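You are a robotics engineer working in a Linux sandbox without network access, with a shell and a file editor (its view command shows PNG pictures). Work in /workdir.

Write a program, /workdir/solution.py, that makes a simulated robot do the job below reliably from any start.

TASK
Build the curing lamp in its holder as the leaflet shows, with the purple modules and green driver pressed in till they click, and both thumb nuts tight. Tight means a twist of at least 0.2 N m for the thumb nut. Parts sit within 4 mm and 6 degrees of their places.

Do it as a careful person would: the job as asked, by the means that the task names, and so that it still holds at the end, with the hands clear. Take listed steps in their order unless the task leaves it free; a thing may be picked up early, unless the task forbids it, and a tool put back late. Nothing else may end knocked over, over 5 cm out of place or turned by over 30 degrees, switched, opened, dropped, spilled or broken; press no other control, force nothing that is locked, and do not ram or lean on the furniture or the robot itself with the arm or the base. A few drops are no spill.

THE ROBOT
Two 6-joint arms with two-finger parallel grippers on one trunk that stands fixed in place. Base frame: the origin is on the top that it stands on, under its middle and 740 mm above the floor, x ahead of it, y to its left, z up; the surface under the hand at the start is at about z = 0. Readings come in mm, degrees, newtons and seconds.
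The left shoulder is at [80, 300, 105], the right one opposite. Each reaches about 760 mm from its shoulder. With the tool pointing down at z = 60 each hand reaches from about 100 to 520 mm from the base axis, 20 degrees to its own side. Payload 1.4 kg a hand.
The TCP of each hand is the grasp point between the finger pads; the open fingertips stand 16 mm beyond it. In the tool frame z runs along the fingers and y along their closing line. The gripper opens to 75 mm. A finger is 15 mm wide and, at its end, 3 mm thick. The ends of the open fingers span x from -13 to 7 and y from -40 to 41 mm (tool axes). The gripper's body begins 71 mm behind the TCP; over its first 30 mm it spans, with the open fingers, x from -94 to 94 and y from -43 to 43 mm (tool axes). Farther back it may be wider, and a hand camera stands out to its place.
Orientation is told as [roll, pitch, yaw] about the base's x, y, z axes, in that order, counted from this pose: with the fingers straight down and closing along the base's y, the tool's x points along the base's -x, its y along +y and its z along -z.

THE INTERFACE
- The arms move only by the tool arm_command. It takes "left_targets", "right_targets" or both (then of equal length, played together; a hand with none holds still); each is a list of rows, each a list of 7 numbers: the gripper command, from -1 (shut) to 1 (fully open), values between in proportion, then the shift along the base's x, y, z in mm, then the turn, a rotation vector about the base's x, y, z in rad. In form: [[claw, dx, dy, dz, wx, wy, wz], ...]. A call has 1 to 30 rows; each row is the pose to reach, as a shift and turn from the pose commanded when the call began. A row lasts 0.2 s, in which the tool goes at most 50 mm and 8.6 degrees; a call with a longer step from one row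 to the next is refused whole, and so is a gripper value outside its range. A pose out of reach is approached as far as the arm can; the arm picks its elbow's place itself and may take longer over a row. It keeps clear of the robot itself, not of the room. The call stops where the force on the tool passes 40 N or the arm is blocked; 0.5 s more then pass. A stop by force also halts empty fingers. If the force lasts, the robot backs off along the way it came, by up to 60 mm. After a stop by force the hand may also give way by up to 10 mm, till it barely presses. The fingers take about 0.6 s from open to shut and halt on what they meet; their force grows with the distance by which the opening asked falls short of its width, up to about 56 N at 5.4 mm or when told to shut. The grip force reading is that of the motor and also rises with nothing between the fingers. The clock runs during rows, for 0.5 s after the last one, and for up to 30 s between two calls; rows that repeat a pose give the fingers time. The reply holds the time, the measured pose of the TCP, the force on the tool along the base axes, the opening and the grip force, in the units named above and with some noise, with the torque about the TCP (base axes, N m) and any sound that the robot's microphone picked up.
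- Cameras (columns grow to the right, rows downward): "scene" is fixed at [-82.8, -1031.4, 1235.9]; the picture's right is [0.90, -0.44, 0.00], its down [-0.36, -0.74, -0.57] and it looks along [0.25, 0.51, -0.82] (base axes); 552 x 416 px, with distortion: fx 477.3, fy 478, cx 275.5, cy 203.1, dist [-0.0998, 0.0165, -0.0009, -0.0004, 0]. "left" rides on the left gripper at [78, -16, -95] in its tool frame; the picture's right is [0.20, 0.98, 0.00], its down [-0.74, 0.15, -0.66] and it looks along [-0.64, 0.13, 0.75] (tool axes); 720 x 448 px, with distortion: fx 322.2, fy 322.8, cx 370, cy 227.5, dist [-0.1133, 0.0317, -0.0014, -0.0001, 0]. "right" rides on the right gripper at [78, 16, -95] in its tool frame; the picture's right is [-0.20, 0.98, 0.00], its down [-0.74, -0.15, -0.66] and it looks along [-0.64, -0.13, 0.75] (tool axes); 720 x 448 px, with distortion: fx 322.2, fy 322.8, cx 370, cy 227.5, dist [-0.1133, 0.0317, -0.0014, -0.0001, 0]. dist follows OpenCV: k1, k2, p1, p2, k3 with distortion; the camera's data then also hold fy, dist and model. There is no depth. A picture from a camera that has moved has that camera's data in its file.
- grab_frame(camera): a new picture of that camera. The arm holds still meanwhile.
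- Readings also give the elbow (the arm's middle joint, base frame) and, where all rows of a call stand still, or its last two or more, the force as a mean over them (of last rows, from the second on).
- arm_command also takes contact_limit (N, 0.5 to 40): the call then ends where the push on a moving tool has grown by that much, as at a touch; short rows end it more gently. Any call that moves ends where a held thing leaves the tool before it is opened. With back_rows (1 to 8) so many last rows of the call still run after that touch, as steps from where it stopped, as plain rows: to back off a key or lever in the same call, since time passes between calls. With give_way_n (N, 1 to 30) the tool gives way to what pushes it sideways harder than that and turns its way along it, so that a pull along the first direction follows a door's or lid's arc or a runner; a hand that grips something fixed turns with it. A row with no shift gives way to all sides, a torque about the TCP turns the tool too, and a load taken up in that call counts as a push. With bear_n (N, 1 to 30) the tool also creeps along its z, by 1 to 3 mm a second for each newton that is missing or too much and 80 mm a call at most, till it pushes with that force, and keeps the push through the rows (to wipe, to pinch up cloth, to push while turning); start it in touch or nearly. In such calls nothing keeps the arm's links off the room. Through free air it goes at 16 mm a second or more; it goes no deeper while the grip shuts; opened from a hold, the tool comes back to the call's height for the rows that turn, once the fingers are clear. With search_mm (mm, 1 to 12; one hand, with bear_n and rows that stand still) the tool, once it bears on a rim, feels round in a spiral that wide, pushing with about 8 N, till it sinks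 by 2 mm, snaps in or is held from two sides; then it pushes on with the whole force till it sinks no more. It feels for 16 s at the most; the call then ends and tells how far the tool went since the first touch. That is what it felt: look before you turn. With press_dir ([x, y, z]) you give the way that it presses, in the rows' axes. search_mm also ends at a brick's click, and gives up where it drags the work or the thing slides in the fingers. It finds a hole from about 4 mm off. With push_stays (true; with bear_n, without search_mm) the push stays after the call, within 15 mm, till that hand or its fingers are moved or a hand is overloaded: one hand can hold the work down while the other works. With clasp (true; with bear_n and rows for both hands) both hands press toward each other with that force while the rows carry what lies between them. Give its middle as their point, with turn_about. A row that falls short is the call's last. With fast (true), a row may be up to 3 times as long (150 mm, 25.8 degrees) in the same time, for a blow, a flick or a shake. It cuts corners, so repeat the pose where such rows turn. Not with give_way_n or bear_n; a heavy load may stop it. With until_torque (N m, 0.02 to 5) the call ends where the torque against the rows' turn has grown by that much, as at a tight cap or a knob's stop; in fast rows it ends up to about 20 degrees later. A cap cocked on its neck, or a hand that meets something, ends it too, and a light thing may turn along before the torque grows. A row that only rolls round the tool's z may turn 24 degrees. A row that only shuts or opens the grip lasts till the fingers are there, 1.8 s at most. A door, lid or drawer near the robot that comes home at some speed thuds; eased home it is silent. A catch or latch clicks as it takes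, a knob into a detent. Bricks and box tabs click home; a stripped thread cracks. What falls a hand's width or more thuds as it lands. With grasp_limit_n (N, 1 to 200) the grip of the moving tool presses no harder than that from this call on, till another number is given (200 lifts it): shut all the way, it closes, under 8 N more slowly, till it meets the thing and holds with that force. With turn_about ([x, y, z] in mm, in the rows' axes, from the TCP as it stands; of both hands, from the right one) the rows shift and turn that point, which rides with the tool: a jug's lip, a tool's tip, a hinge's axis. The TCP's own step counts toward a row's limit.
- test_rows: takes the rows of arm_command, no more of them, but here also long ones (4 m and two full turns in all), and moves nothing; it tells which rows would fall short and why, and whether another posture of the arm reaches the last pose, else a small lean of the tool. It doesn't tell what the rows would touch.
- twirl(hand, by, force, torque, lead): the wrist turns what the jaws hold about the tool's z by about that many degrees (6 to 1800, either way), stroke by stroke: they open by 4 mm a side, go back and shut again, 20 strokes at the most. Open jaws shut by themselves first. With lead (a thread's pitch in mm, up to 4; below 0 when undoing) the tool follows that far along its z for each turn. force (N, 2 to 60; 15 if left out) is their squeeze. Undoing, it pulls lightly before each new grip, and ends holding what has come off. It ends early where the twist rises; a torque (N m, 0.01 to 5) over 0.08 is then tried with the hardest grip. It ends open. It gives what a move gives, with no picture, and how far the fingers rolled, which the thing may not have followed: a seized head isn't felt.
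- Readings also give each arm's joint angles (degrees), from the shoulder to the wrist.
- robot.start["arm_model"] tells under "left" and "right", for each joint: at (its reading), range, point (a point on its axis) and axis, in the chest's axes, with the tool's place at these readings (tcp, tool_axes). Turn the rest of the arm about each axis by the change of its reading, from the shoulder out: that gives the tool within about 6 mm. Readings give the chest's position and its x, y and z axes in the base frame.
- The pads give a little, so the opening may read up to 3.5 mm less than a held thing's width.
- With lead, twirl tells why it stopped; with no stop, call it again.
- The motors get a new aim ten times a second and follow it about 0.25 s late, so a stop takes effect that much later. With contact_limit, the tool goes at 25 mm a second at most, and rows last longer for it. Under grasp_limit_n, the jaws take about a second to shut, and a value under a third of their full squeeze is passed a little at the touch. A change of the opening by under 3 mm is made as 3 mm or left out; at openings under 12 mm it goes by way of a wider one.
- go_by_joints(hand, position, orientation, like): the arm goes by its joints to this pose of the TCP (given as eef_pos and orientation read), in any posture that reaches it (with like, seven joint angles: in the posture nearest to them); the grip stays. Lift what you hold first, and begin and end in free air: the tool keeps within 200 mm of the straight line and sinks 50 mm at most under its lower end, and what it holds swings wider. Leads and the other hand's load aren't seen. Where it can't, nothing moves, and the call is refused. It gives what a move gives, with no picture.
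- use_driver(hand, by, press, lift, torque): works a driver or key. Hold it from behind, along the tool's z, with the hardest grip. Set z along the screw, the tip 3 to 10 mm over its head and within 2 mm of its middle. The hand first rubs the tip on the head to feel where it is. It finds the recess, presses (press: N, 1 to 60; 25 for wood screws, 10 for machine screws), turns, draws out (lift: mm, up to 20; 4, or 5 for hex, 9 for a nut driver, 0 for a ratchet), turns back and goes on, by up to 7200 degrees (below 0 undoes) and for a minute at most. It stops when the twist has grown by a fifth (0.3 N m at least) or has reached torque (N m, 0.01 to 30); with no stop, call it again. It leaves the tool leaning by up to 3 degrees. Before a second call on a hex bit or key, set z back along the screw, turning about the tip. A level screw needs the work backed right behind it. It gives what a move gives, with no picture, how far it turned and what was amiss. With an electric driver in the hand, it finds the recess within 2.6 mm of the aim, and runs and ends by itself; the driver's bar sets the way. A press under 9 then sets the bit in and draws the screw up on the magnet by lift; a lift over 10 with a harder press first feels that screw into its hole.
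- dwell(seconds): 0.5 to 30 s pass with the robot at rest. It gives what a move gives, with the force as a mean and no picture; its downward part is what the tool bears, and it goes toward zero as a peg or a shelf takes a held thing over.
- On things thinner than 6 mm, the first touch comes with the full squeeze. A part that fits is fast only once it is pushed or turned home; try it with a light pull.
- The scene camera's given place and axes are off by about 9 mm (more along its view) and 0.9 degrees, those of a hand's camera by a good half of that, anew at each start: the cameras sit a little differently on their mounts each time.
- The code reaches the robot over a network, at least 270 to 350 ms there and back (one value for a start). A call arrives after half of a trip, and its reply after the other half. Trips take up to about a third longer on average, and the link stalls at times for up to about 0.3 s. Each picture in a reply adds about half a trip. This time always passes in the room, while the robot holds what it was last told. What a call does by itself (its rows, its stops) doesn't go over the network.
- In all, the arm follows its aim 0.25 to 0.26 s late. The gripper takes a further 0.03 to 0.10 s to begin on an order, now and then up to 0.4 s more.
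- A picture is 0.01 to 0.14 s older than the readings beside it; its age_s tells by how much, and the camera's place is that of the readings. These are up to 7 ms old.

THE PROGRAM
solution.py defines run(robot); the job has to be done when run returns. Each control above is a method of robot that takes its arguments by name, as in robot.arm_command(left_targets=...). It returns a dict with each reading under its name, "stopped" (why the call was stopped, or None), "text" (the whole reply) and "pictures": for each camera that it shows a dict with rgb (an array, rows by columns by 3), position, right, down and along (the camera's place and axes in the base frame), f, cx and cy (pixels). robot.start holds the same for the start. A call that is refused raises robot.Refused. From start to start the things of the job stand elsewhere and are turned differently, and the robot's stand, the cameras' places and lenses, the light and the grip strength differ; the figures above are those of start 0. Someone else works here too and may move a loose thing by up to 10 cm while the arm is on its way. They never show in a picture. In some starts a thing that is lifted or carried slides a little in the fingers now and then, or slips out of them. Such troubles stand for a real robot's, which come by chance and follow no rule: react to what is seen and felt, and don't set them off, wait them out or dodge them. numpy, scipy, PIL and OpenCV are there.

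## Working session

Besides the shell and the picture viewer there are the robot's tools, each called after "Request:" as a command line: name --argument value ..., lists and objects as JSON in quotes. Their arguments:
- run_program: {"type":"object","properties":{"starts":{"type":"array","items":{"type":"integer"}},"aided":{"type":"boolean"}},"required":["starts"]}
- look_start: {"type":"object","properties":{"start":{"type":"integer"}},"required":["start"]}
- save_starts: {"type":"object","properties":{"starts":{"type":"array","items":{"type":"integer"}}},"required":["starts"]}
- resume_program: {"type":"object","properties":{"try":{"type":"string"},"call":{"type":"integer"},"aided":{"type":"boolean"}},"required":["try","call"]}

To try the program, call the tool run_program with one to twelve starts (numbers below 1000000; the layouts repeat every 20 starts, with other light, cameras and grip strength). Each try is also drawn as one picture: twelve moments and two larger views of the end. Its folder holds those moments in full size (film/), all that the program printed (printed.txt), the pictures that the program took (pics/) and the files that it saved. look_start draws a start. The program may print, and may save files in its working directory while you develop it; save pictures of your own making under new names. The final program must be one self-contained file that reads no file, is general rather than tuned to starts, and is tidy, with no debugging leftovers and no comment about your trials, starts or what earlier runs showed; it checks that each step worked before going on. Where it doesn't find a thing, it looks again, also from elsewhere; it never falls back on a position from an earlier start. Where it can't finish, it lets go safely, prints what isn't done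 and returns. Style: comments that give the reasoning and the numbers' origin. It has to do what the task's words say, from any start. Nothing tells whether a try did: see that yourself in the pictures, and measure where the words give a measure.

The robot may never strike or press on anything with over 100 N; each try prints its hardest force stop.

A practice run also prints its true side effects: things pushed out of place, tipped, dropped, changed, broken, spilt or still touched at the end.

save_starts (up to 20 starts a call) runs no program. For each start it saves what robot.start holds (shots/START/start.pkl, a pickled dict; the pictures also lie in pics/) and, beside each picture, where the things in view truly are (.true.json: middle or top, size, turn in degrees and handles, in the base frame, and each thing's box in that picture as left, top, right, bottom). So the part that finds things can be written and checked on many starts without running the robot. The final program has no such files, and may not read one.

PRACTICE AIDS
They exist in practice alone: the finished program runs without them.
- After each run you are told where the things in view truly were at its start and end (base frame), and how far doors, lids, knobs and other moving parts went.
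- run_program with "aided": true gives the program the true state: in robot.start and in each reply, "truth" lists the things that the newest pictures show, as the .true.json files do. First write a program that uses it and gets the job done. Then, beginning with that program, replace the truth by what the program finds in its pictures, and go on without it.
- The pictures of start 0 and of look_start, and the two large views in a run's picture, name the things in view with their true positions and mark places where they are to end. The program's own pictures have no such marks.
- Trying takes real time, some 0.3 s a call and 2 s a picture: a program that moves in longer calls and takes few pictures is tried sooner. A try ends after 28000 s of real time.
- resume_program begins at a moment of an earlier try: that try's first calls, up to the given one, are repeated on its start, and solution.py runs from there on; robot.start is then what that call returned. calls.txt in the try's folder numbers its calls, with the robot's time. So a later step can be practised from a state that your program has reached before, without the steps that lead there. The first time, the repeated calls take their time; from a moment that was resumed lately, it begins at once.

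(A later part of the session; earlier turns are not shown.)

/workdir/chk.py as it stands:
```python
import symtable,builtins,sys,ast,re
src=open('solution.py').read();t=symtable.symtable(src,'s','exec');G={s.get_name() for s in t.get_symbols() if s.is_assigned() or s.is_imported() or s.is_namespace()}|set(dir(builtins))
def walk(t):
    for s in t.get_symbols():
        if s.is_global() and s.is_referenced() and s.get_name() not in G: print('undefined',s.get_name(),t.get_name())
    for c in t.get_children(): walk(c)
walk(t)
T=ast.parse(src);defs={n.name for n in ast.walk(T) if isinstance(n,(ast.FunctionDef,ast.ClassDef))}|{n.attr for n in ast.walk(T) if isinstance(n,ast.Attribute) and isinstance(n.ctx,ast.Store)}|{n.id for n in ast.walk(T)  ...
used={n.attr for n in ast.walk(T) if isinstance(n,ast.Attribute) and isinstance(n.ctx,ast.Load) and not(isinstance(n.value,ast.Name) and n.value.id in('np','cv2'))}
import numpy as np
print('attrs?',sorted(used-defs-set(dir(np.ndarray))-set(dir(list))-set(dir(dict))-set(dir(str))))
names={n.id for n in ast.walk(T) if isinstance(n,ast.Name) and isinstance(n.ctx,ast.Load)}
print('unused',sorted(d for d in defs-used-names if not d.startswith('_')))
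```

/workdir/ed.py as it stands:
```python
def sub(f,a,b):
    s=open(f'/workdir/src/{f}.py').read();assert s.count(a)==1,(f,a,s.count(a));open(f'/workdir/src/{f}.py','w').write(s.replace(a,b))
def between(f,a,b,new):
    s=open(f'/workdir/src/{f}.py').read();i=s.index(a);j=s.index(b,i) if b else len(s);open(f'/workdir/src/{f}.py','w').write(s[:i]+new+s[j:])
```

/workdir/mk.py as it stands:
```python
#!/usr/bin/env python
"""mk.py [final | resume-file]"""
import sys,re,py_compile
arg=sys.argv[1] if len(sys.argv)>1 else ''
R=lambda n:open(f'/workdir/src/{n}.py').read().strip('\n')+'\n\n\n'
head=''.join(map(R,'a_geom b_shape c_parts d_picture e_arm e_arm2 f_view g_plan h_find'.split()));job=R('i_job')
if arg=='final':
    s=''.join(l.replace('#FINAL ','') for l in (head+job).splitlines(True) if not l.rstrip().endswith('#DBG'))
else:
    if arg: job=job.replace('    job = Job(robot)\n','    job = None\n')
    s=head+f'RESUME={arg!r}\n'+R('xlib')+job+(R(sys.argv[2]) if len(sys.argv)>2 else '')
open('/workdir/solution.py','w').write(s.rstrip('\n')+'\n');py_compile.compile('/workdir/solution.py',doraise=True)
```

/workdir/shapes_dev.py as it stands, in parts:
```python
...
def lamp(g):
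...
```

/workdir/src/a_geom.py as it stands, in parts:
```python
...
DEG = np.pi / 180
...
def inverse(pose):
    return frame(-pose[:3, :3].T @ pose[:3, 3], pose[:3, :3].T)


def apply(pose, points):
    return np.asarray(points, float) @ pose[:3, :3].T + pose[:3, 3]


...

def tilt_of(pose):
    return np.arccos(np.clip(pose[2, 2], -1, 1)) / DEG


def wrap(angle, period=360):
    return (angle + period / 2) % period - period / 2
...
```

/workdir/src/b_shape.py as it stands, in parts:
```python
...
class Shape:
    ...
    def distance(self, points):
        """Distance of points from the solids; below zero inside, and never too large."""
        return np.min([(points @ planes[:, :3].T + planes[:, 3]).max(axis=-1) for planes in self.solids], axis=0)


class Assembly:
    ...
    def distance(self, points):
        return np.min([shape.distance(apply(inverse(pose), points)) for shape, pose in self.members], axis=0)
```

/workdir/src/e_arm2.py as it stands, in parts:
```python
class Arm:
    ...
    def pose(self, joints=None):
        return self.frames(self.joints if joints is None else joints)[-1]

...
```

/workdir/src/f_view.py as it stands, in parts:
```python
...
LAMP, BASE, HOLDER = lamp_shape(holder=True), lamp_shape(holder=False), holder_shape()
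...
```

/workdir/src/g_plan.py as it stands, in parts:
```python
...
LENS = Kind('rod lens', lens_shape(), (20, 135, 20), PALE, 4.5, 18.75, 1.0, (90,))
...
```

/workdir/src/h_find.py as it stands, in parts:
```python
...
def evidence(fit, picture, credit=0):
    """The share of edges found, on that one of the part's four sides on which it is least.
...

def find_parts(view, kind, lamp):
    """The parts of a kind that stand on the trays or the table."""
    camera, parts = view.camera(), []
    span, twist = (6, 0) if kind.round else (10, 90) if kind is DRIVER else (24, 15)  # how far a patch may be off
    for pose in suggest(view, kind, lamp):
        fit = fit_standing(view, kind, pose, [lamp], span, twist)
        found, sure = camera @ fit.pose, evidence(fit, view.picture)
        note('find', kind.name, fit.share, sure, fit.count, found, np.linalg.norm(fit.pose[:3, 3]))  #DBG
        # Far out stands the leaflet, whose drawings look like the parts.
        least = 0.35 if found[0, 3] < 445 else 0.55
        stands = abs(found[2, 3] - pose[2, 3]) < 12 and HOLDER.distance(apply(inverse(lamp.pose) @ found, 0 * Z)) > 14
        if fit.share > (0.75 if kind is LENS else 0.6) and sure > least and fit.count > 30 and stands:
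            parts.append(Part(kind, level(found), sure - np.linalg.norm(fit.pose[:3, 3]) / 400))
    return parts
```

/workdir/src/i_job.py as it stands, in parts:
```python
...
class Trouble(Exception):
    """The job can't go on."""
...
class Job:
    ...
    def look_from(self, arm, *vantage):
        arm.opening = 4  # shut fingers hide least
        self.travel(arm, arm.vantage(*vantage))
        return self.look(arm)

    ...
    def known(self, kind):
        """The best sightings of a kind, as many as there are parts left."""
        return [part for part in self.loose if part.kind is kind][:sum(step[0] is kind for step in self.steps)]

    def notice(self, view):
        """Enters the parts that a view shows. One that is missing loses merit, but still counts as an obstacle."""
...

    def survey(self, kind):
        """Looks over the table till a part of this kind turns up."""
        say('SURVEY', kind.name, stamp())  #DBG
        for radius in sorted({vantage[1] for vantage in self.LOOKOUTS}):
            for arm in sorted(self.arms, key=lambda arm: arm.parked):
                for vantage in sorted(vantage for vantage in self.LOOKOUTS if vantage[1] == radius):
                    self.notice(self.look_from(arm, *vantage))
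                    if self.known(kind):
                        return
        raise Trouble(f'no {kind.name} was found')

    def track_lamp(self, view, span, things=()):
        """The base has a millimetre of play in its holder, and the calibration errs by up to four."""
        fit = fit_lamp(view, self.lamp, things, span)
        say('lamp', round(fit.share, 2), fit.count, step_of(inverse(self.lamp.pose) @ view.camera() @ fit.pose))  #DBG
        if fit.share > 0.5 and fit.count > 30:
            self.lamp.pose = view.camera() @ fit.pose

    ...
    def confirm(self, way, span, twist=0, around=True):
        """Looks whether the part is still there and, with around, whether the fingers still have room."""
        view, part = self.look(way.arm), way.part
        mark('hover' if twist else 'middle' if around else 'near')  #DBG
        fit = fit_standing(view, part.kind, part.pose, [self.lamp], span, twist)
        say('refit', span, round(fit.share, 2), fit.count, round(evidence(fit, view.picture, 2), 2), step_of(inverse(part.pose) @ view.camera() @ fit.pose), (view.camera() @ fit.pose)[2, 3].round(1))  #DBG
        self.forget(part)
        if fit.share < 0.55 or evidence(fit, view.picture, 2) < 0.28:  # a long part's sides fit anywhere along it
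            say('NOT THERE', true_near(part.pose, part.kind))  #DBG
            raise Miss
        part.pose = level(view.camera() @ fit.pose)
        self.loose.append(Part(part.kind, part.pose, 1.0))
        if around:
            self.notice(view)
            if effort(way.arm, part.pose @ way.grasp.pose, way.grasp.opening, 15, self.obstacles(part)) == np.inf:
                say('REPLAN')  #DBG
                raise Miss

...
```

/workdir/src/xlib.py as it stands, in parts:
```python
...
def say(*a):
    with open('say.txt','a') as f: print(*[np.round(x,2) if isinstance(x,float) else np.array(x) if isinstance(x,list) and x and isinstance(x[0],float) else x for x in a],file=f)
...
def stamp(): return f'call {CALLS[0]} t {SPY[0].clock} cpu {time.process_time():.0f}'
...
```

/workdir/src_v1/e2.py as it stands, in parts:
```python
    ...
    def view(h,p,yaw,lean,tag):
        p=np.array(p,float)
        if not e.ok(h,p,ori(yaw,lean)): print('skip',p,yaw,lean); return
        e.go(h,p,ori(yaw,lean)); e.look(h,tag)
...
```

```bash
cd /workdir && cat > e.py <<'EOF'
from ed import *
sub('i_job',"""        if fit.share < 0.55 or evidence(fit, view.picture, 2) < 0.28:  # a long part's sides fit anywhere along it
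""","""        # A long part's sides fit anywhere along it, so its ends count too; close up, the fingers hide much of them.
        if fit.share < 0.48 or evidence(fit, view.picture, 2) < (0.28 if around else 0.2):
""")
between('i_job','    def survey(self, kind):','    def track_lamp','''    def survey(self, kind):
        """Looks over the table till a part of this kind turns up."""
        say('SURVEY', kind.name, stamp())  #DBG
        views = []
        for radius in sorted({vantage[1] for vantage in self.LOOKOUTS}):
            for arm in sorted(self.arms, key=lambda arm: arm.parked):
                for vantage in sorted(vantage for vantage in self.LOOKOUTS if vantage[1] == radius):
                    views.append(self.look_from(arm, *vantage))
                    self.notice(views[-1])
                    if self.known(kind):
                        return
        doubtful = [part for view in views for part in find_parts(view, kind, self.lamp, 0.1)]
        if not doubtful:
            raise Trouble(f'no {kind.name} was found')
        self.loose.append(max(doubtful, key=lambda part: part.merit))  # a closer look will tell

''')
sub('h_find','''def find_parts(view, kind, lamp):
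    """The parts of a kind that stand on the trays or the table."""''','''def find_parts(view, kind, lamp, doubt=0.0):
    """The parts of a kind that stand on the trays or the table. doubt lowers the shares of edges that are asked for."""''')
sub('h_find',"""        least = 0.35 if found[0, 3] < 445 else 0.55
        stands = abs(found[2, 3] - pose[2, 3]) < 12 and HOLDER.distance(apply(inverse(lamp.pose) @ found, 0 * Z)) > 14
        if fit.share > (0.75 if kind is LENS else 0.6) and sure > least and fit.count > 30 and stands:
""","""        least = 0.35 - doubt if found[0, 3] < 445 else 0.55
        stands = -8 < found[2, 3] < pose[2, 3] + 12 and HOLDER.distance(apply(inverse(lamp.pose) @ found, 0 * Z)) > 14
        if fit.share > (0.75 if kind is LENS else 0.6) - doubt and sure > least and fit.count > 30 and stands:
""")
sub('a_geom','''def tilt_of(pose):
    return np.arccos(np.clip(pose[2, 2], -1, 1)) / DEG


''','')
EOF
cat ed.py; python e.py && ./mk.py && python chk.py; grep -n "def survey" -A22 src/i_job.py; cat st.sh; ls runs | tail -5
```

```text
def sub(f,a,b):
    s=open(f'/workdir/src/{f}.py').read();assert s.count(a)==1,(f,a,s.count(a));open(f'/workdir/src/{f}.py','w').write(s.replace(a,b))
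def between(f,a,b,new):
    s=open(f'/workdir/src/{f}.py').read();i=s.index(a);j=s.index(b,i) if b else len(s);open(f'/workdir/src/{f}.py','w').write(s[:i]+new+s[j:])
attrs? ['Pickler', 'Unpickler', '__module__', '__name__', 'as_euler', 'as_matrix', 'as_rotvec', 'equations', 'from_euler', 'from_matrix', 'grab_frame', 'inv', 'matrix_rank', 'neighbors', 'norm', 'process_time', 'simplices', 'time']
unused ['OUT', 'persistent_id', 'persistent_load', 'run']
262:    def survey(self, kind):
263-        """Looks over the table till a part of this kind turns up."""
264-        say('SURVEY', kind.name, stamp())  #DBG
265-        views = []
266-        for radius in sorted({vantage[1] for vantage in self.LOOKOUTS}):
267-            for arm in sorted(self.arms, key=lambda arm: arm.parked):
268-                for vantage in sorted(vantage for vantage in self.LOOKOUTS if vantage[1] == radius):
269-                    views.append(self.look_from(arm, *vantage))
270-                    self.notice(views[-1])
271-                    if self.known(kind):
272-                        return
273-        doubtful = [part for view in views for part in find_parts(view, kind, self.lamp, 0.1)]
274-        if not doubtful:
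275-            raise Trouble(f'no {kind.name} was found')
276-        self.loose.append(max(doubtful, key=lambda part: part.merit))  # a closer look will tell
277-
278-    def track_lamp(self, view, span, things=()):
279-        """The base has a millimetre of play in its holder, and the calibration errs by up to four."""
280-        fit = fit_lamp(view, self.lamp, things, span)
281-        say('lamp', round(fit.share, 2), fit.count, step_of(inverse(self.lamp.pose) @ view.camera() @ fit.pose))  #DBG
282-        if fit.share > 0.5 and fit.count > 30:
283-            self.lamp.pose = view.camera() @ fit.pose
284-
#!/bin/sh
grep -v "^!! [0-9]* stops so far: [0-9]*, the hardest at [0-9]* N$" runs/$1/say.txt | awk -v pat="$2" '$0~pat{p=1} p' | cut -c1-${4:-130} | head -${3:-40}
028_start55
028_start56
028_start59
028_start60
028_start63
```

```bash
cd /workdir && for d in runs/02[5-8]_*; do n=$(grep -c "^LOST" $d/say.txt); e=$(grep -E "^(NOT|AGAIN|PUT|LOST|SNAG|BAD|REPLAN|NO WAY|SURVEY|UNSETTLED|REFUSED)" $d/say.txt | cut -d' ' -f1-2 | sort | uniq -c | tr -s ' ' | tr '\n' ';'); echo "$d $e"; done; ls runs | wc -l; cat runs/028_start50/printed.txt | head; ls runs/028_start50 | head -30
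```

```text
runs/025_start0 
runs/026_start43 
runs/027_start58  1 NOT THERE;
runs/028_start41  1 SURVEY rod;
runs/028_start45 
runs/028_start46  1 SURVEY rod;
runs/028_start49  1 SURVEY driver;
runs/028_start50  1 LOST 0.0; 1 NOT THERE;
runs/028_start51  1 SNAG ('TRUE',;
runs/028_start54  1 NOT THERE;
runs/028_start55  1 NOT THERE; 1 SURVEY rod;
runs/028_start56 
runs/028_start59  1 NO WAY; 2 NOT THERE; 1 SURVEY driver; 1 SURVEY rod; 1 SURVEY thumb;
runs/028_start60  2 NOT THERE; 1 SURVEY driver;
runs/028_start63  1 SURVEY rod;
68
left 0 call 457 t 1137.2 cpu 364
calls.txt
film
film.png
log.pkl
pics
printed.txt
s108.pkl
s139.pkl
s161.pkl
s184.pkl
s207.pkl
s24.pkl
s260.pkl
s290.pkl
s314.pkl
s386.pkl
s50.pkl
s73.pkl
say.txt
solution.py
```

Request:
run_program --starts '[62,64,72,73,78,65,67,68,69,70,71,74]' --aided true

```text
start 62: the program ran to its end; ended at 1232 s after 486 calls; force stops 0; side effects: none; picture: runs/029_start62/film.png
truly, at the start (base frame, mm): reflector middle [331.0, 313.0, 18.0], turned -106.0 degrees; reflector middle [311.0, 246.0, 18.0], turned -106.0 degrees; reflector middle [292.0, 179.0, 18.0], turned -106.0 degrees; lamp housing middle [382.0, 225.0, 32.0], turned -106.0 degrees; rod lens middle [307.0, -425.0, 22.0], turned -14.0 degrees; glare hood middle [376.0, -443.0, 16.0], turned -104.0 degrees; light module middle [267.0, 332.0, 11.0], turned -106.0 degrees; light module middle [247.0, 265.0, 11.0], turned -106.0 degrees; light module middle [227.0, 198.0, 11.0], turned -106.0 degrees; thumb nut middle [238.0, -413.0, 12.0], turned -104.0 degrees; thumb nut middle [221.0, -481.0, 12.0], turned -104.0 degrees; driver block middle [262.0, -337.0, 22.0], turned -104.0 degrees; kitting tray middle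 [319.0, 244.0, 7.0], turned -106.0 degrees; lens cradle middle [307.0, -425.0, 12.0], turned -104.0 degrees; kitting tray middle [312.0, -427.0, 7.0], turned -104.0 degrees; finned lamp base middle [310.0, -100.0, 60.0], turned -90.0 degrees
truly, at the end (base frame, mm): lamp housing middle [311.0, -75.0, 74.0], turned 90.0 degrees; rod lens middle [311.0, -74.0, 92.0], turned 0.0 degrees; glare hood middle [311.0, -74.0, 95.0], turned 90.0 degrees; thumb nut middle [311.0, 4.0, 115.0], turned 167.0 degrees; thumb nut middle [310.0, -152.0, 115.0], turned -116.0 degrees; driver block middle [310.0, -199.0, 64.0], turned -90.0 degrees; lens cradle middle [307.0, -425.0, 12.0], turned -104.0 degrees; kitting tray middle [312.0, -427.0, 7.0], turned -104.0 degrees; kitting tray middle [319.0, 244.0, 7.0], turned -106.0 degrees; finned lamp base middle [311.0, -99.0, 60.0], turned -90.0 degrees
left 0 call 485 t 1227.0 cpu 286

start 64: the program ran to its end; ended at 1157 s after 474 calls; force stops 0; side effects: none; picture: runs/029_start64/film.png
truly, at the start (base frame, mm): reflector middle [315.0, 379.0, 18.0], turned -103.0 degrees; reflector middle [299.0, 311.0, 18.0], turned -103.0 degrees; reflector middle [282.0, 243.0, 18.0], turned -103.0 degrees; lamp housing middle [371.0, 294.0, 32.0], turned -103.0 degrees; rod lens middle [308.0, -360.0, 22.0], turned 3.0 degrees; glare hood middle [379.0, -356.0, 16.0], turned -87.0 degrees; light module middle [250.0, 395.0, 11.0], turned -103.0 degrees; light module middle [234.0, 327.0, 11.0], turned -103.0 degrees; light module middle [217.0, 259.0, 11.0], turned -103.0 degrees; thumb nut middle [239.0, -368.0, 12.0], turned -87.0 degrees; thumb nut middle [242.0, -438.0, 12.0], turned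 -87.0 degrees; driver block middle [240.0, -288.0, 22.0], turned -87.0 degrees; kitting tray middle [306.0, 309.0, 7.0], turned -103.0 degrees; lens cradle middle [308.0, -360.0, 12.0], turned -87.0 degrees; kitting tray middle [313.0, -360.0, 7.0], turned -87.0 degrees; leaflet middle [629.0, -113.0, 133.0], turned -75.0 degrees
truly, at the end (base frame, mm): lamp housing middle [311.0, 25.0, 74.0], turned 90.0 degrees; rod lens middle [310.0, 24.0, 92.0], turned 180.0 degrees; glare hood middle [310.0, 25.0, 95.0], turned 90.0 degrees; thumb nut middle [311.0, 104.0, 115.0], turned -43.0 degrees; thumb nut middle [310.0, -52.0, 115.0], turned -40.0 degrees; driver block middle [310.0, -99.0, 64.0], turned 90.0 degrees; lens cradle middle [308.0, -360.0, 12.0], turned -87.0 degrees; kitting tray middle [313.0, -360.0, 7.0], turned -87.0 degrees; kitting tray middle [306.0, 309.0, 7.0], turned -103.0 degrees
left 0 call 473 t 1153.2 cpu 278

start 72: the program ran to its end; ended at 1155 s after 464 calls; force stops 0; side effects: none; picture: runs/029_start72/film.png
truly, at the start (base frame, mm): reflector middle [323.0, 307.0, 18.0], turned -114.0 degrees; reflector middle [294.0, 243.0, 18.0], turned -114.0 degrees; reflector middle [266.0, 179.0, 18.0], turned -114.0 degrees; lamp housing middle [362.0, 213.0, 32.0], turned -114.0 degrees; rod lens middle [365.0, -449.0, 22.0], turned -2.0 degrees; glare hood middle [436.0, -452.0, 16.0], turned -92.0 degrees; light module middle [261.0, 334.0, 11.0], turned -114.0 degrees; light module middle [233.0, 270.0, 11.0], turned -114.0 degrees; light module middle [205.0, 205.0, 11.0], turned -114.0 degrees; thumb nut middle [295.0, -451.0, 12.0], turned -92.0 degrees; thumb nut middle [292.0, -521.0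, 12.0], turned -92.0 degrees; driver block middle [303.0, -371.0, 22.0], turned -92.0 degrees; kitting tray middle [302.0, 240.0, 7.0], turned -114.0 degrees; lens cradle middle [365.0, -449.0, 12.0], turned -92.0 degrees; kitting tray middle [370.0, -449.0, 7.0], turned -92.0 degrees; finned lamp base middle [310.0, -100.0, 60.0], turned -90.0 degrees
truly, at the end (base frame, mm): lamp housing middle [312.0, -75.0, 74.0], turned 90.0 degrees; rod lens middle [312.0, -75.0, 92.0], turned -180.0 degrees; glare hood middle [312.0, -75.0, 95.0], turned 90.0 degrees; thumb nut middle [311.0, 4.0, 115.0], turned -61.0 degrees; thumb nut middle [311.0, -152.0, 115.0], turned -153.0 degrees; driver block middle [311.0, -199.0, 64.0], turned 90.0 degrees; lens cradle middle [364.0, -449.0, 12.0], turned -92.0 degrees; kitting tray middle [370.0, -449.0, 7.0], turned -92.0 degrees; kitting tray middle [302.0, 240.0, 7.0], turned -114.0 degrees
left 0 call 463 t 1150.0 cpu 275

start 73: the program ran to its end; ended at 1287 s after 482 calls; force stops 0; side effects: none; picture: runs/029_start73/film.png
truly, at the start (base frame, mm): reflector middle [306.0, 169.0, 18.0], turned -101.0 degrees; reflector middle [294.0, 100.0, 18.0], turned -101.0 degrees; reflector middle [281.0, 31.0, 18.0], turned -101.0 degrees; lamp housing middle [366.0, 86.0, 32.0], turned -101.0 degrees; rod lens middle [192.0, -613.0, 22.0], turned -18.0 degrees; glare hood middle [259.0, -635.0, 16.0], turned -108.0 degrees; light module middle [241.0, 181.0, 11.0], turned -101.0 degrees; light module middle [228.0, 112.0, 11.0], turned -101.0 degrees; light module middle [215.0, 43.0, 11.0], turned -101.0 degrees; thumb nut middle [123.0, -597.0, 12.0], turned -108.0 degrees; thumb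 nut middle [102.0, -663.0, 12.0], turned -108.0 degrees; driver block middle [153.0, -522.0, 22.0], turned -108.0 degrees; finned lamp base middle [260.0, -250.0, 60.0], turned -90.0 degrees; leaflet middle [591.0, -268.0, 133.0], turned -85.0 degrees; kitting tray middle [301.0, 98.0, 7.0], turned -101.0 degrees; lens cradle middle [192.0, -613.0, 12.0], turned -108.0 degrees
truly, at the end (base frame, mm): lamp housing middle [261.0, -225.0, 74.0], turned -90.0 degrees; rod lens middle [262.0, -225.0, 92.0], turned 0.0 degrees; glare hood middle [261.0, -225.0, 95.0], turned 90.0 degrees; thumb nut middle [261.0, -146.0, 115.0], turned -82.0 degrees; thumb nut middle [261.0, -302.0, 115.0], turned -39.0 degrees; driver block middle [261.0, -349.0, 64.0], turned -90.0 degrees; lens cradle middle [192.0, -613.0, 12.0], turned -108.0 degrees; kitting tray middle [196.0, -615.0, 7.0], turned -108.0 degrees; finned lamp base middle [261.0, -249.0, 60.0], turned -90.0 degrees
left 0 call 480 t 1278.2 cpu 381

start 78: the program ran to its end; ended at 1226 s after 473 calls; force stops 0; side effects: none; picture: runs/029_start78/film.png
truly, at the start (base frame, mm): reflector middle [300.0, 447.0, 18.0], turned -100.0 degrees; reflector middle [288.0, 378.0, 18.0], turned -100.0 degrees; reflector middle [276.0, 309.0, 18.0], turned -100.0 degrees; lamp housing middle [361.0, 366.0, 32.0], turned -100.0 degrees; rod lens middle [318.0, -268.0, 22.0], turned 11.0 degrees; glare hood middle [387.0, -255.0, 16.0], turned -79.0 degrees; light module middle [234.0, 458.0, 11.0], turned -100.0 degrees; light module middle [222.0, 389.0, 11.0], turned -100.0 degrees; light module middle [210.0, 320.0, 11.0], turned -100.0 degrees; thumb nut middle [250.0, -286.0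, 12.0], turned -79.0 degrees; thumb nut middle [263.0, -355.0, 12.0], turned -79.0 degrees; lens cradle middle [318.0, -268.0, 12.0], turned -79.0 degrees; kitting tray middle [323.0, -267.0, 7.0], turned -79.0 degrees; kitting tray middle [296.0, 377.0, 7.0], turned -100.0 degrees; finned lamp base middle [310.0, 50.0, 60.0], turned -90.0 degrees; leaflet middle [631.0, 59.0, 133.0], turned -92.0 degrees
truly, at the end (base frame, mm): lamp housing middle [310.0, 74.0, 74.0], turned 90.0 degrees; rod lens middle [309.0, 75.0, 92.0], turned 180.0 degrees; glare hood middle [309.0, 75.0, 95.0], turned 91.0 degrees; thumb nut middle [309.0, 153.0, 116.0], turned -90.0 degrees; thumb nut middle [309.0, -3.0, 115.0], turned -170.0 degrees; driver block middle [310.0, -50.0, 64.0], turned -90.0 degrees; kitting tray middle [296.0, 377.0, 7.0], turned -100.0 degrees; lens cradle middle [317.0, -268.0, 12.0], turned -79.0 degrees; kitting tray middle [323.0, -267.0, 7.0], turned -79.0 degrees
left 0 call 472 t 1222.2 cpu 330

start 65: the program ran to its end; ended at 1133 s after 459 calls; force stops 0; side effects: none; picture: runs/029_start65/film.png
truly, at the start (base frame, mm): reflector middle [349.0, 441.0, 18.0], turned -93.0 degrees; reflector middle [346.0, 371.0, 18.0], turned -93.0 degrees; reflector middle [343.0, 302.0, 18.0], turned -93.0 degrees; lamp housing middle [420.0, 368.0, 32.0], turned -93.0 degrees; rod lens middle [287.0, -325.0, 22.0], turned -18.0 degrees; glare hood middle [354.0, -347.0, 16.0], turned -108.0 degrees; light module middle [282.0, 445.0, 11.0], turned -93.0 degrees; light module middle [279.0, 375.0, 11.0], turned -93.0 degrees; light module middle [276.0, 305.0, 11.0], turned -93.0 degrees; thumb nut middle [218.0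, -308.0, 12.0], turned -108.0 degrees; thumb nut middle [197.0, -375.0, 12.0], turned -108.0 degrees; driver block middle [248.0, -234.0, 22.0], turned -108.0 degrees; kitting tray middle [354.0, 371.0, 7.0], turned -93.0 degrees; lens cradle middle [287.0, -325.0, 12.0], turned -108.0 degrees; kitting tray middle [291.0, -326.0, 7.0], turned -108.0 degrees; leaflet middle [600.0, -140.0, 133.0], turned -78.0 degrees
truly, at the end (base frame, mm): lamp housing middle [310.0, 24.0, 74.0], turned 90.0 degrees; rod lens middle [311.0, 26.0, 92.0], turned 180.0 degrees; glare hood middle [311.0, 24.0, 95.0], turned -90.0 degrees; thumb nut middle [310.0, -53.0, 115.0], turned -91.0 degrees; thumb nut middle [311.0, 103.0, 115.0], turned -47.0 degrees; driver block middle [310.0, -100.0, 64.0], turned -90.0 degrees; lens cradle middle [286.0, -325.0, 12.0], turned -108.0 degrees; kitting tray middle [291.0, -326.0, 7.0], turned -108.0 degrees; kitting tray middle [354.0, 371.0, 7.0], turned -93.0 degrees
left 0 call 458 t 1129.4 cpu 287

start 67: the program ran to its end; ended at 1227 s after 456 calls; force stops 0; side effects: none; picture: runs/029_start67/film.png
truly, at the start (base frame, mm): reflector middle [227.0, 71.0, 18.0], turned -69.0 degrees; reflector middle [252.0, 6.0, 18.0], turned -69.0 degrees; reflector middle [278.0, -59.0, 18.0], turned -69.0 degrees; lamp housing middle [321.0, 33.0, 32.0], turned -69.0 degrees; rod lens middle [287.0, -637.0, 22.0], turned -27.0 degrees; glare hood middle [350.0, -670.0, 16.0], turned -117.0 degrees; light module middle [164.0, 47.0, 11.0], turned -69.0 degrees; light module middle [190.0, -18.0, 11.0], turned -69.0 degrees; light module middle [215.0, -84.0, 11.0], turned -69.0 degrees; thumb nut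 middle [223.0, -610.0, 12.0], turned -117.0 degrees; thumb nut middle [191.0, -672.0, 12.0], turned -117.0 degrees; driver block middle [264.0, -541.0, 22.0], turned -117.0 degrees; finned lamp base middle [310.0, -300.0, 60.0], turned -90.0 degrees; leaflet middle [620.0, -396.0, 133.0], turned -103.0 degrees; kitting tray middle [260.0, 9.0, 7.0], turned -69.0 degrees; lens cradle middle [287.0, -637.0, 12.0], turned -117.0 degrees
truly, at the end (base frame, mm): reflector middle [312.0, -314.0, 65.0], turned -56.0 degrees; reflector middle [312.0, -274.0, 65.0], turned -146.0 degrees; lamp housing middle [311.0, -274.0, 74.0], turned -90.0 degrees; rod lens middle [311.0, -273.0, 92.0], turned 0.0 degrees; glare hood middle [311.0, -275.0, 95.0], turned -90.0 degrees; light module middle [311.0, -274.0, 53.0], turned -100.0 degrees; light module middle [311.0, -314.0, 53.0], turned -130.0 degrees; thumb nut middle [311.0, -196.0, 115.0], turned -71.0 degrees; thumb nut middle [311.0, -352.0, 115.0], turned -79.0 degrees; driver block middle [311.0, -399.0, 64.0], turned -90.0 degrees; lens cradle middle [287.0, -637.0, 12.0], turned -117.0 degrees; kitting tray middle [292.0, -639.0, 7.0], turned -117.0 degrees; finned lamp base middle [311.0, -299.0, 60.0], turned -90.0 degrees; leaflet middle [620.0, -396.0, 133.0], turned -103.0 degrees
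left 0 call 455 t 1219.7 cpu 309

start 68: the program ran to its end; ended at 1187 s after 456 calls; force stops 0; side effects: none; picture: runs/029_start68/film.png
truly, at the start (base frame, mm): reflector middle [325.0, 128.0, 18.0], turned -90.0 degrees; reflector middle [325.0, 58.0, 18.0], turned -90.0 degrees; reflector middle [325.0, -12.0, 18.0], turned -90.0 degrees; lamp housing middle [399.0, 58.0, 32.0], turned -90.0 degrees; rod lens middle [248.0, -657.0, 22.0], turned 29.0 degrees; light module middle [258.0, 128.0, 11.0], turned -90.0 degrees; light module middle [258.0, 58.0, 11.0], turned -90.0 degrees; light module middle [258.0, -12.0, 11.0], turned -90.0 degrees; thumb nut middle [223.0, -756.0, 12.0], turned -61.0 degrees; finned lamp base middle [310.0, -300.0, 60.0], turned -90.0 degrees; leaflet middle [621.0, -207.0, 133.0], turned -94.0 degrees; kitting tray middle [333.0, 58.0, 7.0], turned -90.0 degrees; kitting tray middle [253.0, -655.0, 7.0], turned -61.0 degrees; lens cradle middle [248.0, -657.0, 12.0], turned -61.0 degrees
truly, at the end (base frame, mm): reflector middle [309.0, -235.0, 65.0], turned -165.0 degrees; reflector middle [310.0, -315.0, 65.0], turned -165.0 degrees; lamp housing middle [309.0, -275.0, 74.0], turned -89.0 degrees; rod lens middle [309.0, -275.0, 92.0], turned -179.0 degrees; glare hood middle [309.0, -277.0, 95.0], turned 90.0 degrees; light module middle [309.0, -236.0, 53.0], turned 44.0 degrees; light module middle [310.0, -316.0, 53.0], turned 104.0 degrees; light module middle [310.0, -276.0, 53.0], turned -1.0 degrees; thumb nut middle [310.0, -354.0, 115.0], turned -176.0 degrees; thumb nut middle [309.0, -198.0, 115.0], turned -31.0 degrees; driver block middle [310.0, -401.0, 64.0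], turned -90.0 degrees; lens cradle middle [248.0, -657.0, 12.0], turned -61.0 degrees; kitting tray middle [253.0, -655.0, 7.0], turned -61.0 degrees; finned lamp base middle [310.0, -301.0, 60.0], turned -90.0 degrees
left 0 call 455 t 1179.6 cpu 300

start 69: the program ran to its end; ended at 1135 s after 456 calls; force stops 0; side effects: none; picture: runs/029_start69/film.png
truly, at the start (base frame, mm): reflector middle [252.0, 121.0, 18.0], turned -103.0 degrees; reflector middle [235.0, 53.0, 18.0], turned -103.0 degrees; reflector middle [219.0, -16.0, 18.0], turned -103.0 degrees; lamp housing middle [308.0, 36.0, 32.0], turned -103.0 degrees; rod lens middle [280.0, -674.0, 22.0], turned 32.0 degrees; glare hood middle [340.0, -637.0, 16.0], turned -58.0 degrees; light module middle [186.0, 136.0, 11.0], turned -103.0 degrees; light module middle [170.0, 68.0, 11.0], turned -103.0 degrees; light module middle [154.0, 0.0, 11.0], turned -103.0 degrees; thumb nut middle [223.0, -715.0, 12.0], turned -58.0 degrees; thumb nut middle [260.0, -775.0, 12.0], turned -58.0 degrees; driver block middle [185.0, -645.0, 22.0], turned -58.0 degrees; finned lamp base middle [310.0, -300.0, 60.0], turned -90.0 degrees; leaflet middle [550.0, -192.0, 133.0], turned -90.0 degrees; kitting tray middle [243.0, 51.0, 7.0], turned -103.0 degrees; kitting tray middle [284.0, -672.0, 7.0], turned -58.0 degrees
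truly, at the end (base frame, mm): reflector middle [311.0, -235.0, 65.0], turned -179.0 degrees; reflector middle [311.0, -314.0, 65.0], turned -13.0 degrees; reflector middle [311.0, -275.0, 65.0], turned -164.0 degrees; lamp housing middle [311.0, -274.0, 74.0], turned -90.0 degrees; rod lens middle [312.0, -274.0, 92.0], turned -180.0 degrees; glare hood middle [312.0, -275.0, 96.0], turned 90.0 degrees; light module middle [311.0, -274.0, 53.0], turned -178.0 degrees; light module middle [311.0, -314.0, 53.0], turned -103.0 degrees; light module middle [311.0, -234.0, 53.0], turned -171.0 degrees; thumb nut middle [311.0, -352.0, 116.0], turned 57.0 degrees; thumb nut middle [311.0, -196.0, 116.0], turned 104.0 degrees; driver block middle [311.0, -399.0, 64.0], turned -90.0 degrees; finned lamp base middle [311.0, -299.0, 60.0], turned -90.0 degrees; lens cradle middle [278.0, -675.0, 12.0], turned -58.0 degrees; kitting tray middle [284.0, -672.0, 7.0], turned -58.0 degrees
left 0 call 455 t 1127.7 cpu 308

start 70: the program ran to its end; ended at 1149 s after 456 calls; force stops 0; side effects: none; picture: runs/029_start70/film.png
truly, at the start (base frame, mm): reflector middle [238.0, 72.0, 18.0], turned -81.0 degrees; reflector middle [248.0, 3.0, 18.0], turned -81.0 degrees; reflector middle [259.0, -66.0, 18.0], turned -81.0 degrees; lamp housing middle [321.0, 14.0, 32.0], turned -81.0 degrees; rod lens middle [308.0, -663.0, 22.0], turned 14.0 degrees; glare hood middle [377.0, -646.0, 16.0], turned -76.0 degrees; light module middle [171.0, 62.0, 11.0], turned -81.0 degrees; light module middle [182.0, -7.0, 11.0], turned -81.0 degrees; light module middle [192.0, -76.0, 11.0], turned -81.0 degrees; thumb nut middle [241.0, -684.0, 12.0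], turned -76.0 degrees; thumb nut middle [257.0, -752.0, 12.0], turned -76.0 degrees; driver block middle [227.0, -605.0, 22.0], turned -76.0 degrees; finned lamp base middle [310.0, -300.0, 60.0], turned -90.0 degrees; leaflet middle [586.0, -238.0, 133.0], turned -93.0 degrees; kitting tray middle [256.0, 4.0, 7.0], turned -81.0 degrees; kitting tray middle [312.0, -661.0, 7.0], turned -76.0 degrees
truly, at the end (base frame, mm): reflector middle [311.0, -314.0, 65.0], turned -157.0 degrees; reflector middle [311.0, -274.0, 65.0], turned -157.0 degrees; reflector middle [311.0, -234.0, 65.0], turned -142.0 degrees; lamp housing middle [311.0, -275.0, 74.0], turned -90.0 degrees; rod lens middle [312.0, -276.0, 92.0], turned 0.0 degrees; glare hood middle [312.0, -276.0, 96.0], turned 90.0 degrees; light module middle [310.0, -315.0, 53.0], turned -97.0 degrees; light module middle [310.0, -275.0, 53.0], turned -127.0 degrees; light module middle [310.0, -235.0, 53.0], turned -69.0 degrees; thumb nut middle [311.0, -353.0, 116.0], turned 56.0 degrees; thumb nut middle [310.0, -197.0, 116.0], turned -5.0 degrees; driver block middle [311.0, -400.0, 64.0], turned -90.0 degrees; finned lamp base middle [310.0, -300.0, 60.0], turned -90.0 degrees; lens cradle middle [308.0, -663.0, 12.0], turned -76.0 degrees; kitting tray middle [312.0, -661.0, 7.0], turned -76.0 degrees
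left 0 call 455 t 1141.7 cpu 306

start 71: the program ran to its end; ended at 1161 s after 467 calls; force stops 0; side effects: none; picture: runs/029_start71/film.png
truly, at the start (base frame, mm): reflector middle [242.0, 71.0, 18.0], turned -65.0 degrees; reflector middle [272.0, 8.0, 18.0], turned -65.0 degrees; lamp housing middle [339.0, 39.0, 32.0], turned -65.0 degrees; rod lens middle [368.0, -641.0, 22.0], turned 1.0 degrees; glare hood middle [439.0, -640.0, 16.0], turned -89.0 degrees; light module middle [181.0, 42.0, 11.0], turned -65.0 degrees; light module middle [211.0, -21.0, 11.0], turned -65.0 degrees; light module middle [241.0, -84.0, 11.0], turned -65.0 degrees; thumb nut middle [298.0, -648.0, 12.0], turned -89.0 degrees; thumb nut middle [300.0, -718.0, 12.0], turned -89.0 degrees; driver block middle [302.0, -567.0, 22.0], turned -89.0 degrees; finned lamp base middle [310.0, -300.0, 60.0], turned -90.0 degrees; leaflet middle [646.0, -242.0, 133.0], turned -93.0 degrees; kitting tray middle [279.0, 11.0, 7.0], turned -65.0 degrees; lens cradle middle [368.0, -641.0, 12.0], turned -89.0 degrees; kitting tray middle [373.0, -641.0, 7.0], turned -89.0 degrees
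truly, at the end (base frame, mm): reflector middle [311.0, -314.0, 65.0], turned -156.0 degrees; reflector middle [311.0, -274.0, 65.0], turned -111.0 degrees; lamp housing middle [312.0, -274.0, 74.0], turned -90.0 degrees; rod lens middle [312.0, -276.0, 92.0], turned -177.0 degrees; glare hood middle [312.0, -275.0, 95.0], turned 90.0 degrees; light module middle [311.0, -314.0, 53.0], turned -96.0 degrees; light module middle [311.0, -274.0, 53.0], turned -96.0 degrees; light module middle [311.0, -234.0, 53.0], turned -96.0 degrees; thumb nut middle [311.0, -196.0, 115.0], turned -137.0 degrees; driver block middle [310.0, -399.0, 64.0], turned -90.0 degrees; finned lamp base middle [311.0, -299.0, 60.0], turned -90.0 degrees; lens cradle middle [368.0, -641.0, 12.0], turned -89.0 degrees; kitting tray middle [373.0, -641.0, 7.0], turned -89.0 degrees
left 0 call 466 t 1153.8 cpu 279

start 74: the program ran to its end; ended at 1139 s after 466 calls; force stops 0; side effects: none; picture: runs/029_start74/film.png
truly, at the start (base frame, mm): reflector middle [220.0, 76.0, 18.0], turned -65.0 degrees; reflector middle [250.0, 12.0, 18.0], turned -65.0 degrees; reflector middle [279.0, -51.0, 18.0], turned -65.0 degrees; lamp housing middle [317.0, 43.0, 32.0], turned -65.0 degrees; glare hood middle [403.0, -626.0, 16.0], turned -86.0 degrees; light module middle [160.0, 48.0, 11.0], turned -65.0 degrees; light module middle [189.0, -16.0, 11.0], turned -65.0 degrees; light module middle [218.0, -79.0, 11.0], turned -65.0 degrees; thumb nut middle [263.0, -641.0, 12.0], turned -86.0 degrees; thumb nut middle [267.0, -710.0, 12.0], turned -86.0 degrees; finned lamp base middle [310.0, -300.0, 60.0], turned -90.0 degrees; leaflet middle [596.0, -251.0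, 133.0], turned -87.0 degrees; kitting tray middle [257.0, 16.0, 7.0], turned -65.0 degrees; kitting tray middle [337.0, -631.0, 7.0], turned -86.0 degrees
truly, at the end (base frame, mm): reflector middle [311.0, -314.0, 65.0], turned -20.0 degrees; reflector middle [311.0, -234.0, 65.0], turned -135.0 degrees; lamp housing middle [312.0, -274.0, 74.0], turned -90.0 degrees; rod lens middle [312.0, -276.0, 92.0], turned -178.0 degrees; glare hood middle [312.0, -275.0, 95.0], turned 90.0 degrees; light module middle [311.0, -274.0, 53.0], turned 10.0 degrees; light module middle [311.0, -314.0, 53.0], turned 26.0 degrees; thumb nut middle [311.0, -352.0, 115.0], turned 145.0 degrees; thumb nut middle [311.0, -196.0, 115.0], turned -178.0 degrees; driver block middle [310.0, -399.0, 64.0], turned -91.0 degrees; lens cradle middle [332.0, -631.0, 12.0], turned -86.0 degrees; kitting tray middle [337.0, -631.0, 7.0], turned -86.0 degrees; finned lamp base middle [311.0, -299.0, 60.0], turned -90.0 degrees
left 0 call 465 t 1131.9 cpu 223
```

```bash
cd /workdir; for d in runs/029_*; do e=$(grep -E "^(NOT|AGAIN|PUT|LOST|SNAG|BAD|REPLAN|NO WAY|SURVEY|UNSETTLED|REFUSED|SEARCH)" $d/say.txt | cut -d' ' -f1-2 | sort | uniq -c | tr -s ' ' | tr '\n' ';'); echo "$d $e"; done; grep -h -E "^(LOST|PUT|BAD|SNAG|NOT SEATED)" runs/029_*/say.txt | cut -c1-200; echo; for d in runs/029_*; do grep "^tight" $d/say.txt | awk '{if($2>0.33)printf "%s ",$2}'; echo -n "| "; grep -c "heard: snap" $d/calls.txt; done; head -5 runs/029_start62/calls.txt | cut -c1-200
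```

```text
runs/029_start62  1 AGAIN call; 1 SEARCH 12; 1 SEARCH 15; 3 SEARCH 9; 1 UNSETTLED [; 1 UNSETTLED [-0.2; 1 UNSETTLED [-0.4;
runs/029_start64  1 SEARCH 9; 2 UNSETTLED [-0.4;
runs/029_start65  1 SEARCH 9; 1 SURVEY thumb; 1 UNSETTLED [-0.1; 1 UNSETTLED [-0.2;
runs/029_start67  1 NOT THERE; 1 SEARCH 9; 2 SURVEY reflector;
runs/029_start68  1 SEARCH 9; 1 SURVEY driver; 1 UNSETTLED [; 1 UNSETTLED [-0.6;
runs/029_start69  1 NOT THERE; 2 SEARCH 9; 1 SURVEY driver; 1 UNSETTLED [; 1 UNSETTLED [-0.5;
runs/029_start70  1 NOT THERE; 1 SEARCH 9; 1 SURVEY driver; 1 UNSETTLED [; 1 UNSETTLED [-0.6;
runs/029_start71  1 REPLAN; 2 SEARCH 9; 1 UNSETTLED [;
runs/029_start72  1 SEARCH 9; 1 UNSETTLED [; 1 UNSETTLED [-0.2;
runs/029_start73  1 REPLAN; 1 SEARCH 9; 1 SURVEY driver; 1 SURVEY rod; 1 UNSETTLED [;
runs/029_start74  1 NOT THERE; 1 REPLAN; 2 SEARCH 9;
runs/029_start78  1 SURVEY light; 1 UNSETTLED [; 1 UNSETTLED [-0.2; 1 UNSETTLED [-0.3; 1 UNSETTLED [-0.8;

0.38 0.36 | 0
0.38 0.49 | 0
0.38 0.36 | 0
0.36 0.37 | 0
0.37 0.39 | 0
0.36 0.38 | 0
0.45 0.43 | 0
0.39 0.4 | 0
0.4 0.36 | 0
0.38 0.52 | 0
0.36 0.35 0.35 0.47 | 0
0.34 0.34 0.42 0.48 | 0
1 3.9 s arm_command
2 6.6 s arm_command
3 6.9 s grab_frame
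4 11.0 s arm_command
5 11.3 s grab_frame
```

```bash
cd /workdir && for d in runs/029_*; do echo -n "$d snaps: $(grep -c '^press [0-9]* True' $d/say.txt) pulls: $(grep -c '^pull' $d/say.txt) "; grep -h '^!!' $d/say.txt | grep -v "stops so far" | cut -d' ' -f3- | cut -c1-60 | sort | uniq -c | tr -s ' ' | tr '\n' ';' | cut -c1-200; echo; done; grep -n -B32 -A14 "^AGAIN" runs/029_start62/say.txt | cut -c1-130
```

```text
runs/029_start62 snaps: 4 pulls: 2  1 stopped in row 3 (right hand): the torque grew by the amount; 1 stopped in row 9 (left hand): the torque grew by the amount ;

runs/029_start64 snaps: 4 pulls: 2  1 stopped in row 4 (left hand): the torque grew by the amount ; 1 stopped in row 4 (right hand): the torque grew by the amount;

runs/029_start65 snaps: 4 pulls: 2  1 stopped in row 9 (left hand): the torque grew by the amount ; 1 stopped in row 9 (right hand): the torque grew by the amount;

runs/029_start67 snaps: 4 pulls: 2  1 stopped in row 13 (right hand): the torque grew by the amoun; 1 stopped in row 3 (right hand): the torque grew by the amount;

runs/029_start68 snaps: 4 pulls: 2  2 stopped in row 9 (right hand): the torque grew by the amount;

runs/029_start69 snaps: 4 pulls: 2  1 stopped in row 10 (right hand): the torque grew by the amoun; 1 stopped in row 9 (right hand): the torque grew by the amount;

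runs/029_start70 snaps: 4 pulls: 2  1 stopped in row 8 (right hand): the torque grew by the amount; 1 stopped in row 9 (right hand): the torque grew by the amount;

runs/029_start71 snaps: 4 pulls: 2  1 stopped in row 13 (right hand): the torque grew by the amoun;

runs/029_start72 snaps: 4 pulls: 2  1 stopped in row 6 (left hand): the torque grew by the amount ; 1 stopped in row 7 (right hand): the torque grew by the amount;

runs/029_start73 snaps: 4 pulls: 2  1 stopped in row 11 (right hand): the torque grew by the amoun; 1 stopped in row 13 (right hand): the torque grew by the amoun;

runs/029_start74 snaps: 4 pulls: 2  1 stopped in row 7 (right hand): the torque grew by the amount; 1 stopped in row 9 (right hand): the torque grew by the amount;

runs/029_start78 snaps: 4 pulls: 2  1 stopped in row 5 (left hand): the torque grew by the amount ; 1 stopped in row 8 (right hand): the torque grew by the amount;

127-aligned [ 0.6  0.5 28.4]
128-in hand 0.88 102 [ 0.6  0.1 -0.   0.1  0.2 -0. ] tip 14.7
129-lamp 0.84 225 [ 1.4  1.3 -0.5 -0.   0.   0.3]
130-aligned [-0.  -1.8 13.5]
131-sink 5.9 [-1.3  0.2  2.4] [-2.1  1.4 -0.4]
132-sink -1 [-0.5 -1.   0.2] [ 2.9 -3.4  5.4]
133-lamp 0.84 278 [-1.9 -1.1 -0.4  0.  -0.1 -0.2]
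134-seated 0.86 118 [ 0.7 -0.   0.1 -0.1 -0.1 -0. ] ('TRUE', [312.0, -34.0, 65.0], -92.0, 0, 51.0)
135-== housing left lean 18 cost 12.9 [369.1 221.2   5.8] known 8 call 217 t 575.1 cpu 243
136-refit 20 0.87 247 0.79 [ 0.8  1.4 -1.   0.2  0.2  0. ] 4.8
137-refit 6 0.9 218 0.82 [-0.1 -0.3  0.5  0.1  0.2  0. ] 5.3
138-refit 3 0.85 208 0.77 [ 0.1  0.6 -0.4  0.4  0.2 -0. ] 5.0
139-at grasp [ 0.2 -0.6 -1.3  0.1 -0.1 -0. ]
140-grip 49.8 51.8
141-in hand 0.86 190 [ 0.   0.  -0.3 -0.  -0.4 -0. ] tip 17.4
142-lamp 0.82 172 [ 1.2 -1.7  1.6 -0.1 -0.  -0. ]
143-aligned [96.7 54.6 90.2]
144-in hand 0.83 182 [ 0.1  0.  -0.3 -0.  -0.4 -0. ] tip 17.3
145-lamp 0.63 73 [ 0.8  0.   0.  -0.   0.   0.1]
146-aligned [ 1.1 -0.4 69.8]
147-sink 59.9 [-0.1 -0.1 60.7] [-0.3 -0.9  0.2]
148-sink 49.4 [-0.1 -0.1 60.5] [-0.5 -0.3  2. ]
149-SEARCH 9 [-3.4  1.1 45.8]
150-sink 34.6 [-3.3  1.2 26.5] [ 0.2 -0.7 -1.8]
151-sink 15.3 [-0.9  1.5  7.5] [ 2.3 -4.5 -1.6]
152-sink -1 [ 0.3 -0.   3.2] [ 2.4 -3.7  3.5]
153-SEARCH 9 [-1.4 -0.2  4.1]
154-sink -1 [-1.2 -0.4  2.8] [-2.4  3.2 -2.2]
155-SEARCH 12 [-1.3 -1.   4.1]
156-sink -1 [-1.  -1.3  3.2] [-1.1  3.4 -1.7]
157-SEARCH 15 [-0.6  0.8  4.6]
158-sink -1 [ 0.1 -0.1  3.4] [ 1.2 -3.   2.1]
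159:AGAIN call 258 t 714.7 cpu 256
160-in hand 0.87 195 [ 1.2  0.1  3.1 -0.   0.7  0.2] tip 21.0
161-lamp 0.79 160 [-2.3  0.3 -1.4  0.  -0.   0. ]
162-aligned [94.9 52.8 89.9]
163-in hand 0.82 183 [1.1 0.1 3.1 0.  0.7 0.1] tip 21.0
164-lamp 0.77 119 [ 1.1  0.   0.  -0.   0.   0.1]
165-aligned [-1.  -0.4 71.5]
166-UNSETTLED [-0.2 -0.3 -1.3] 0.5
167-sink 57.8 [ 0.8 -1.9 68.8] [ 0.5 -3.   4.9]
168-SEARCH 9 [-3.1  0.8 55.7]
169-sink 44.5 [-2.8  0.8 37.7] [ 5.4 -7.4  0.9]
170-sink 26.5 [-1.5  1.2 20.2] [ 1.6 -1.9 -1.7]
171-sink 9.0 [-1.3  1.6  4.4] [ 1.9 -2.7 -1.2]
172-sink -1 [-0.2 -0.1  0.8] [ 0.6 -1.5  0.1]
173-lamp 0.87 55 [-2.4  0.2 -0.1 -0.  -0.  -0.2]
```

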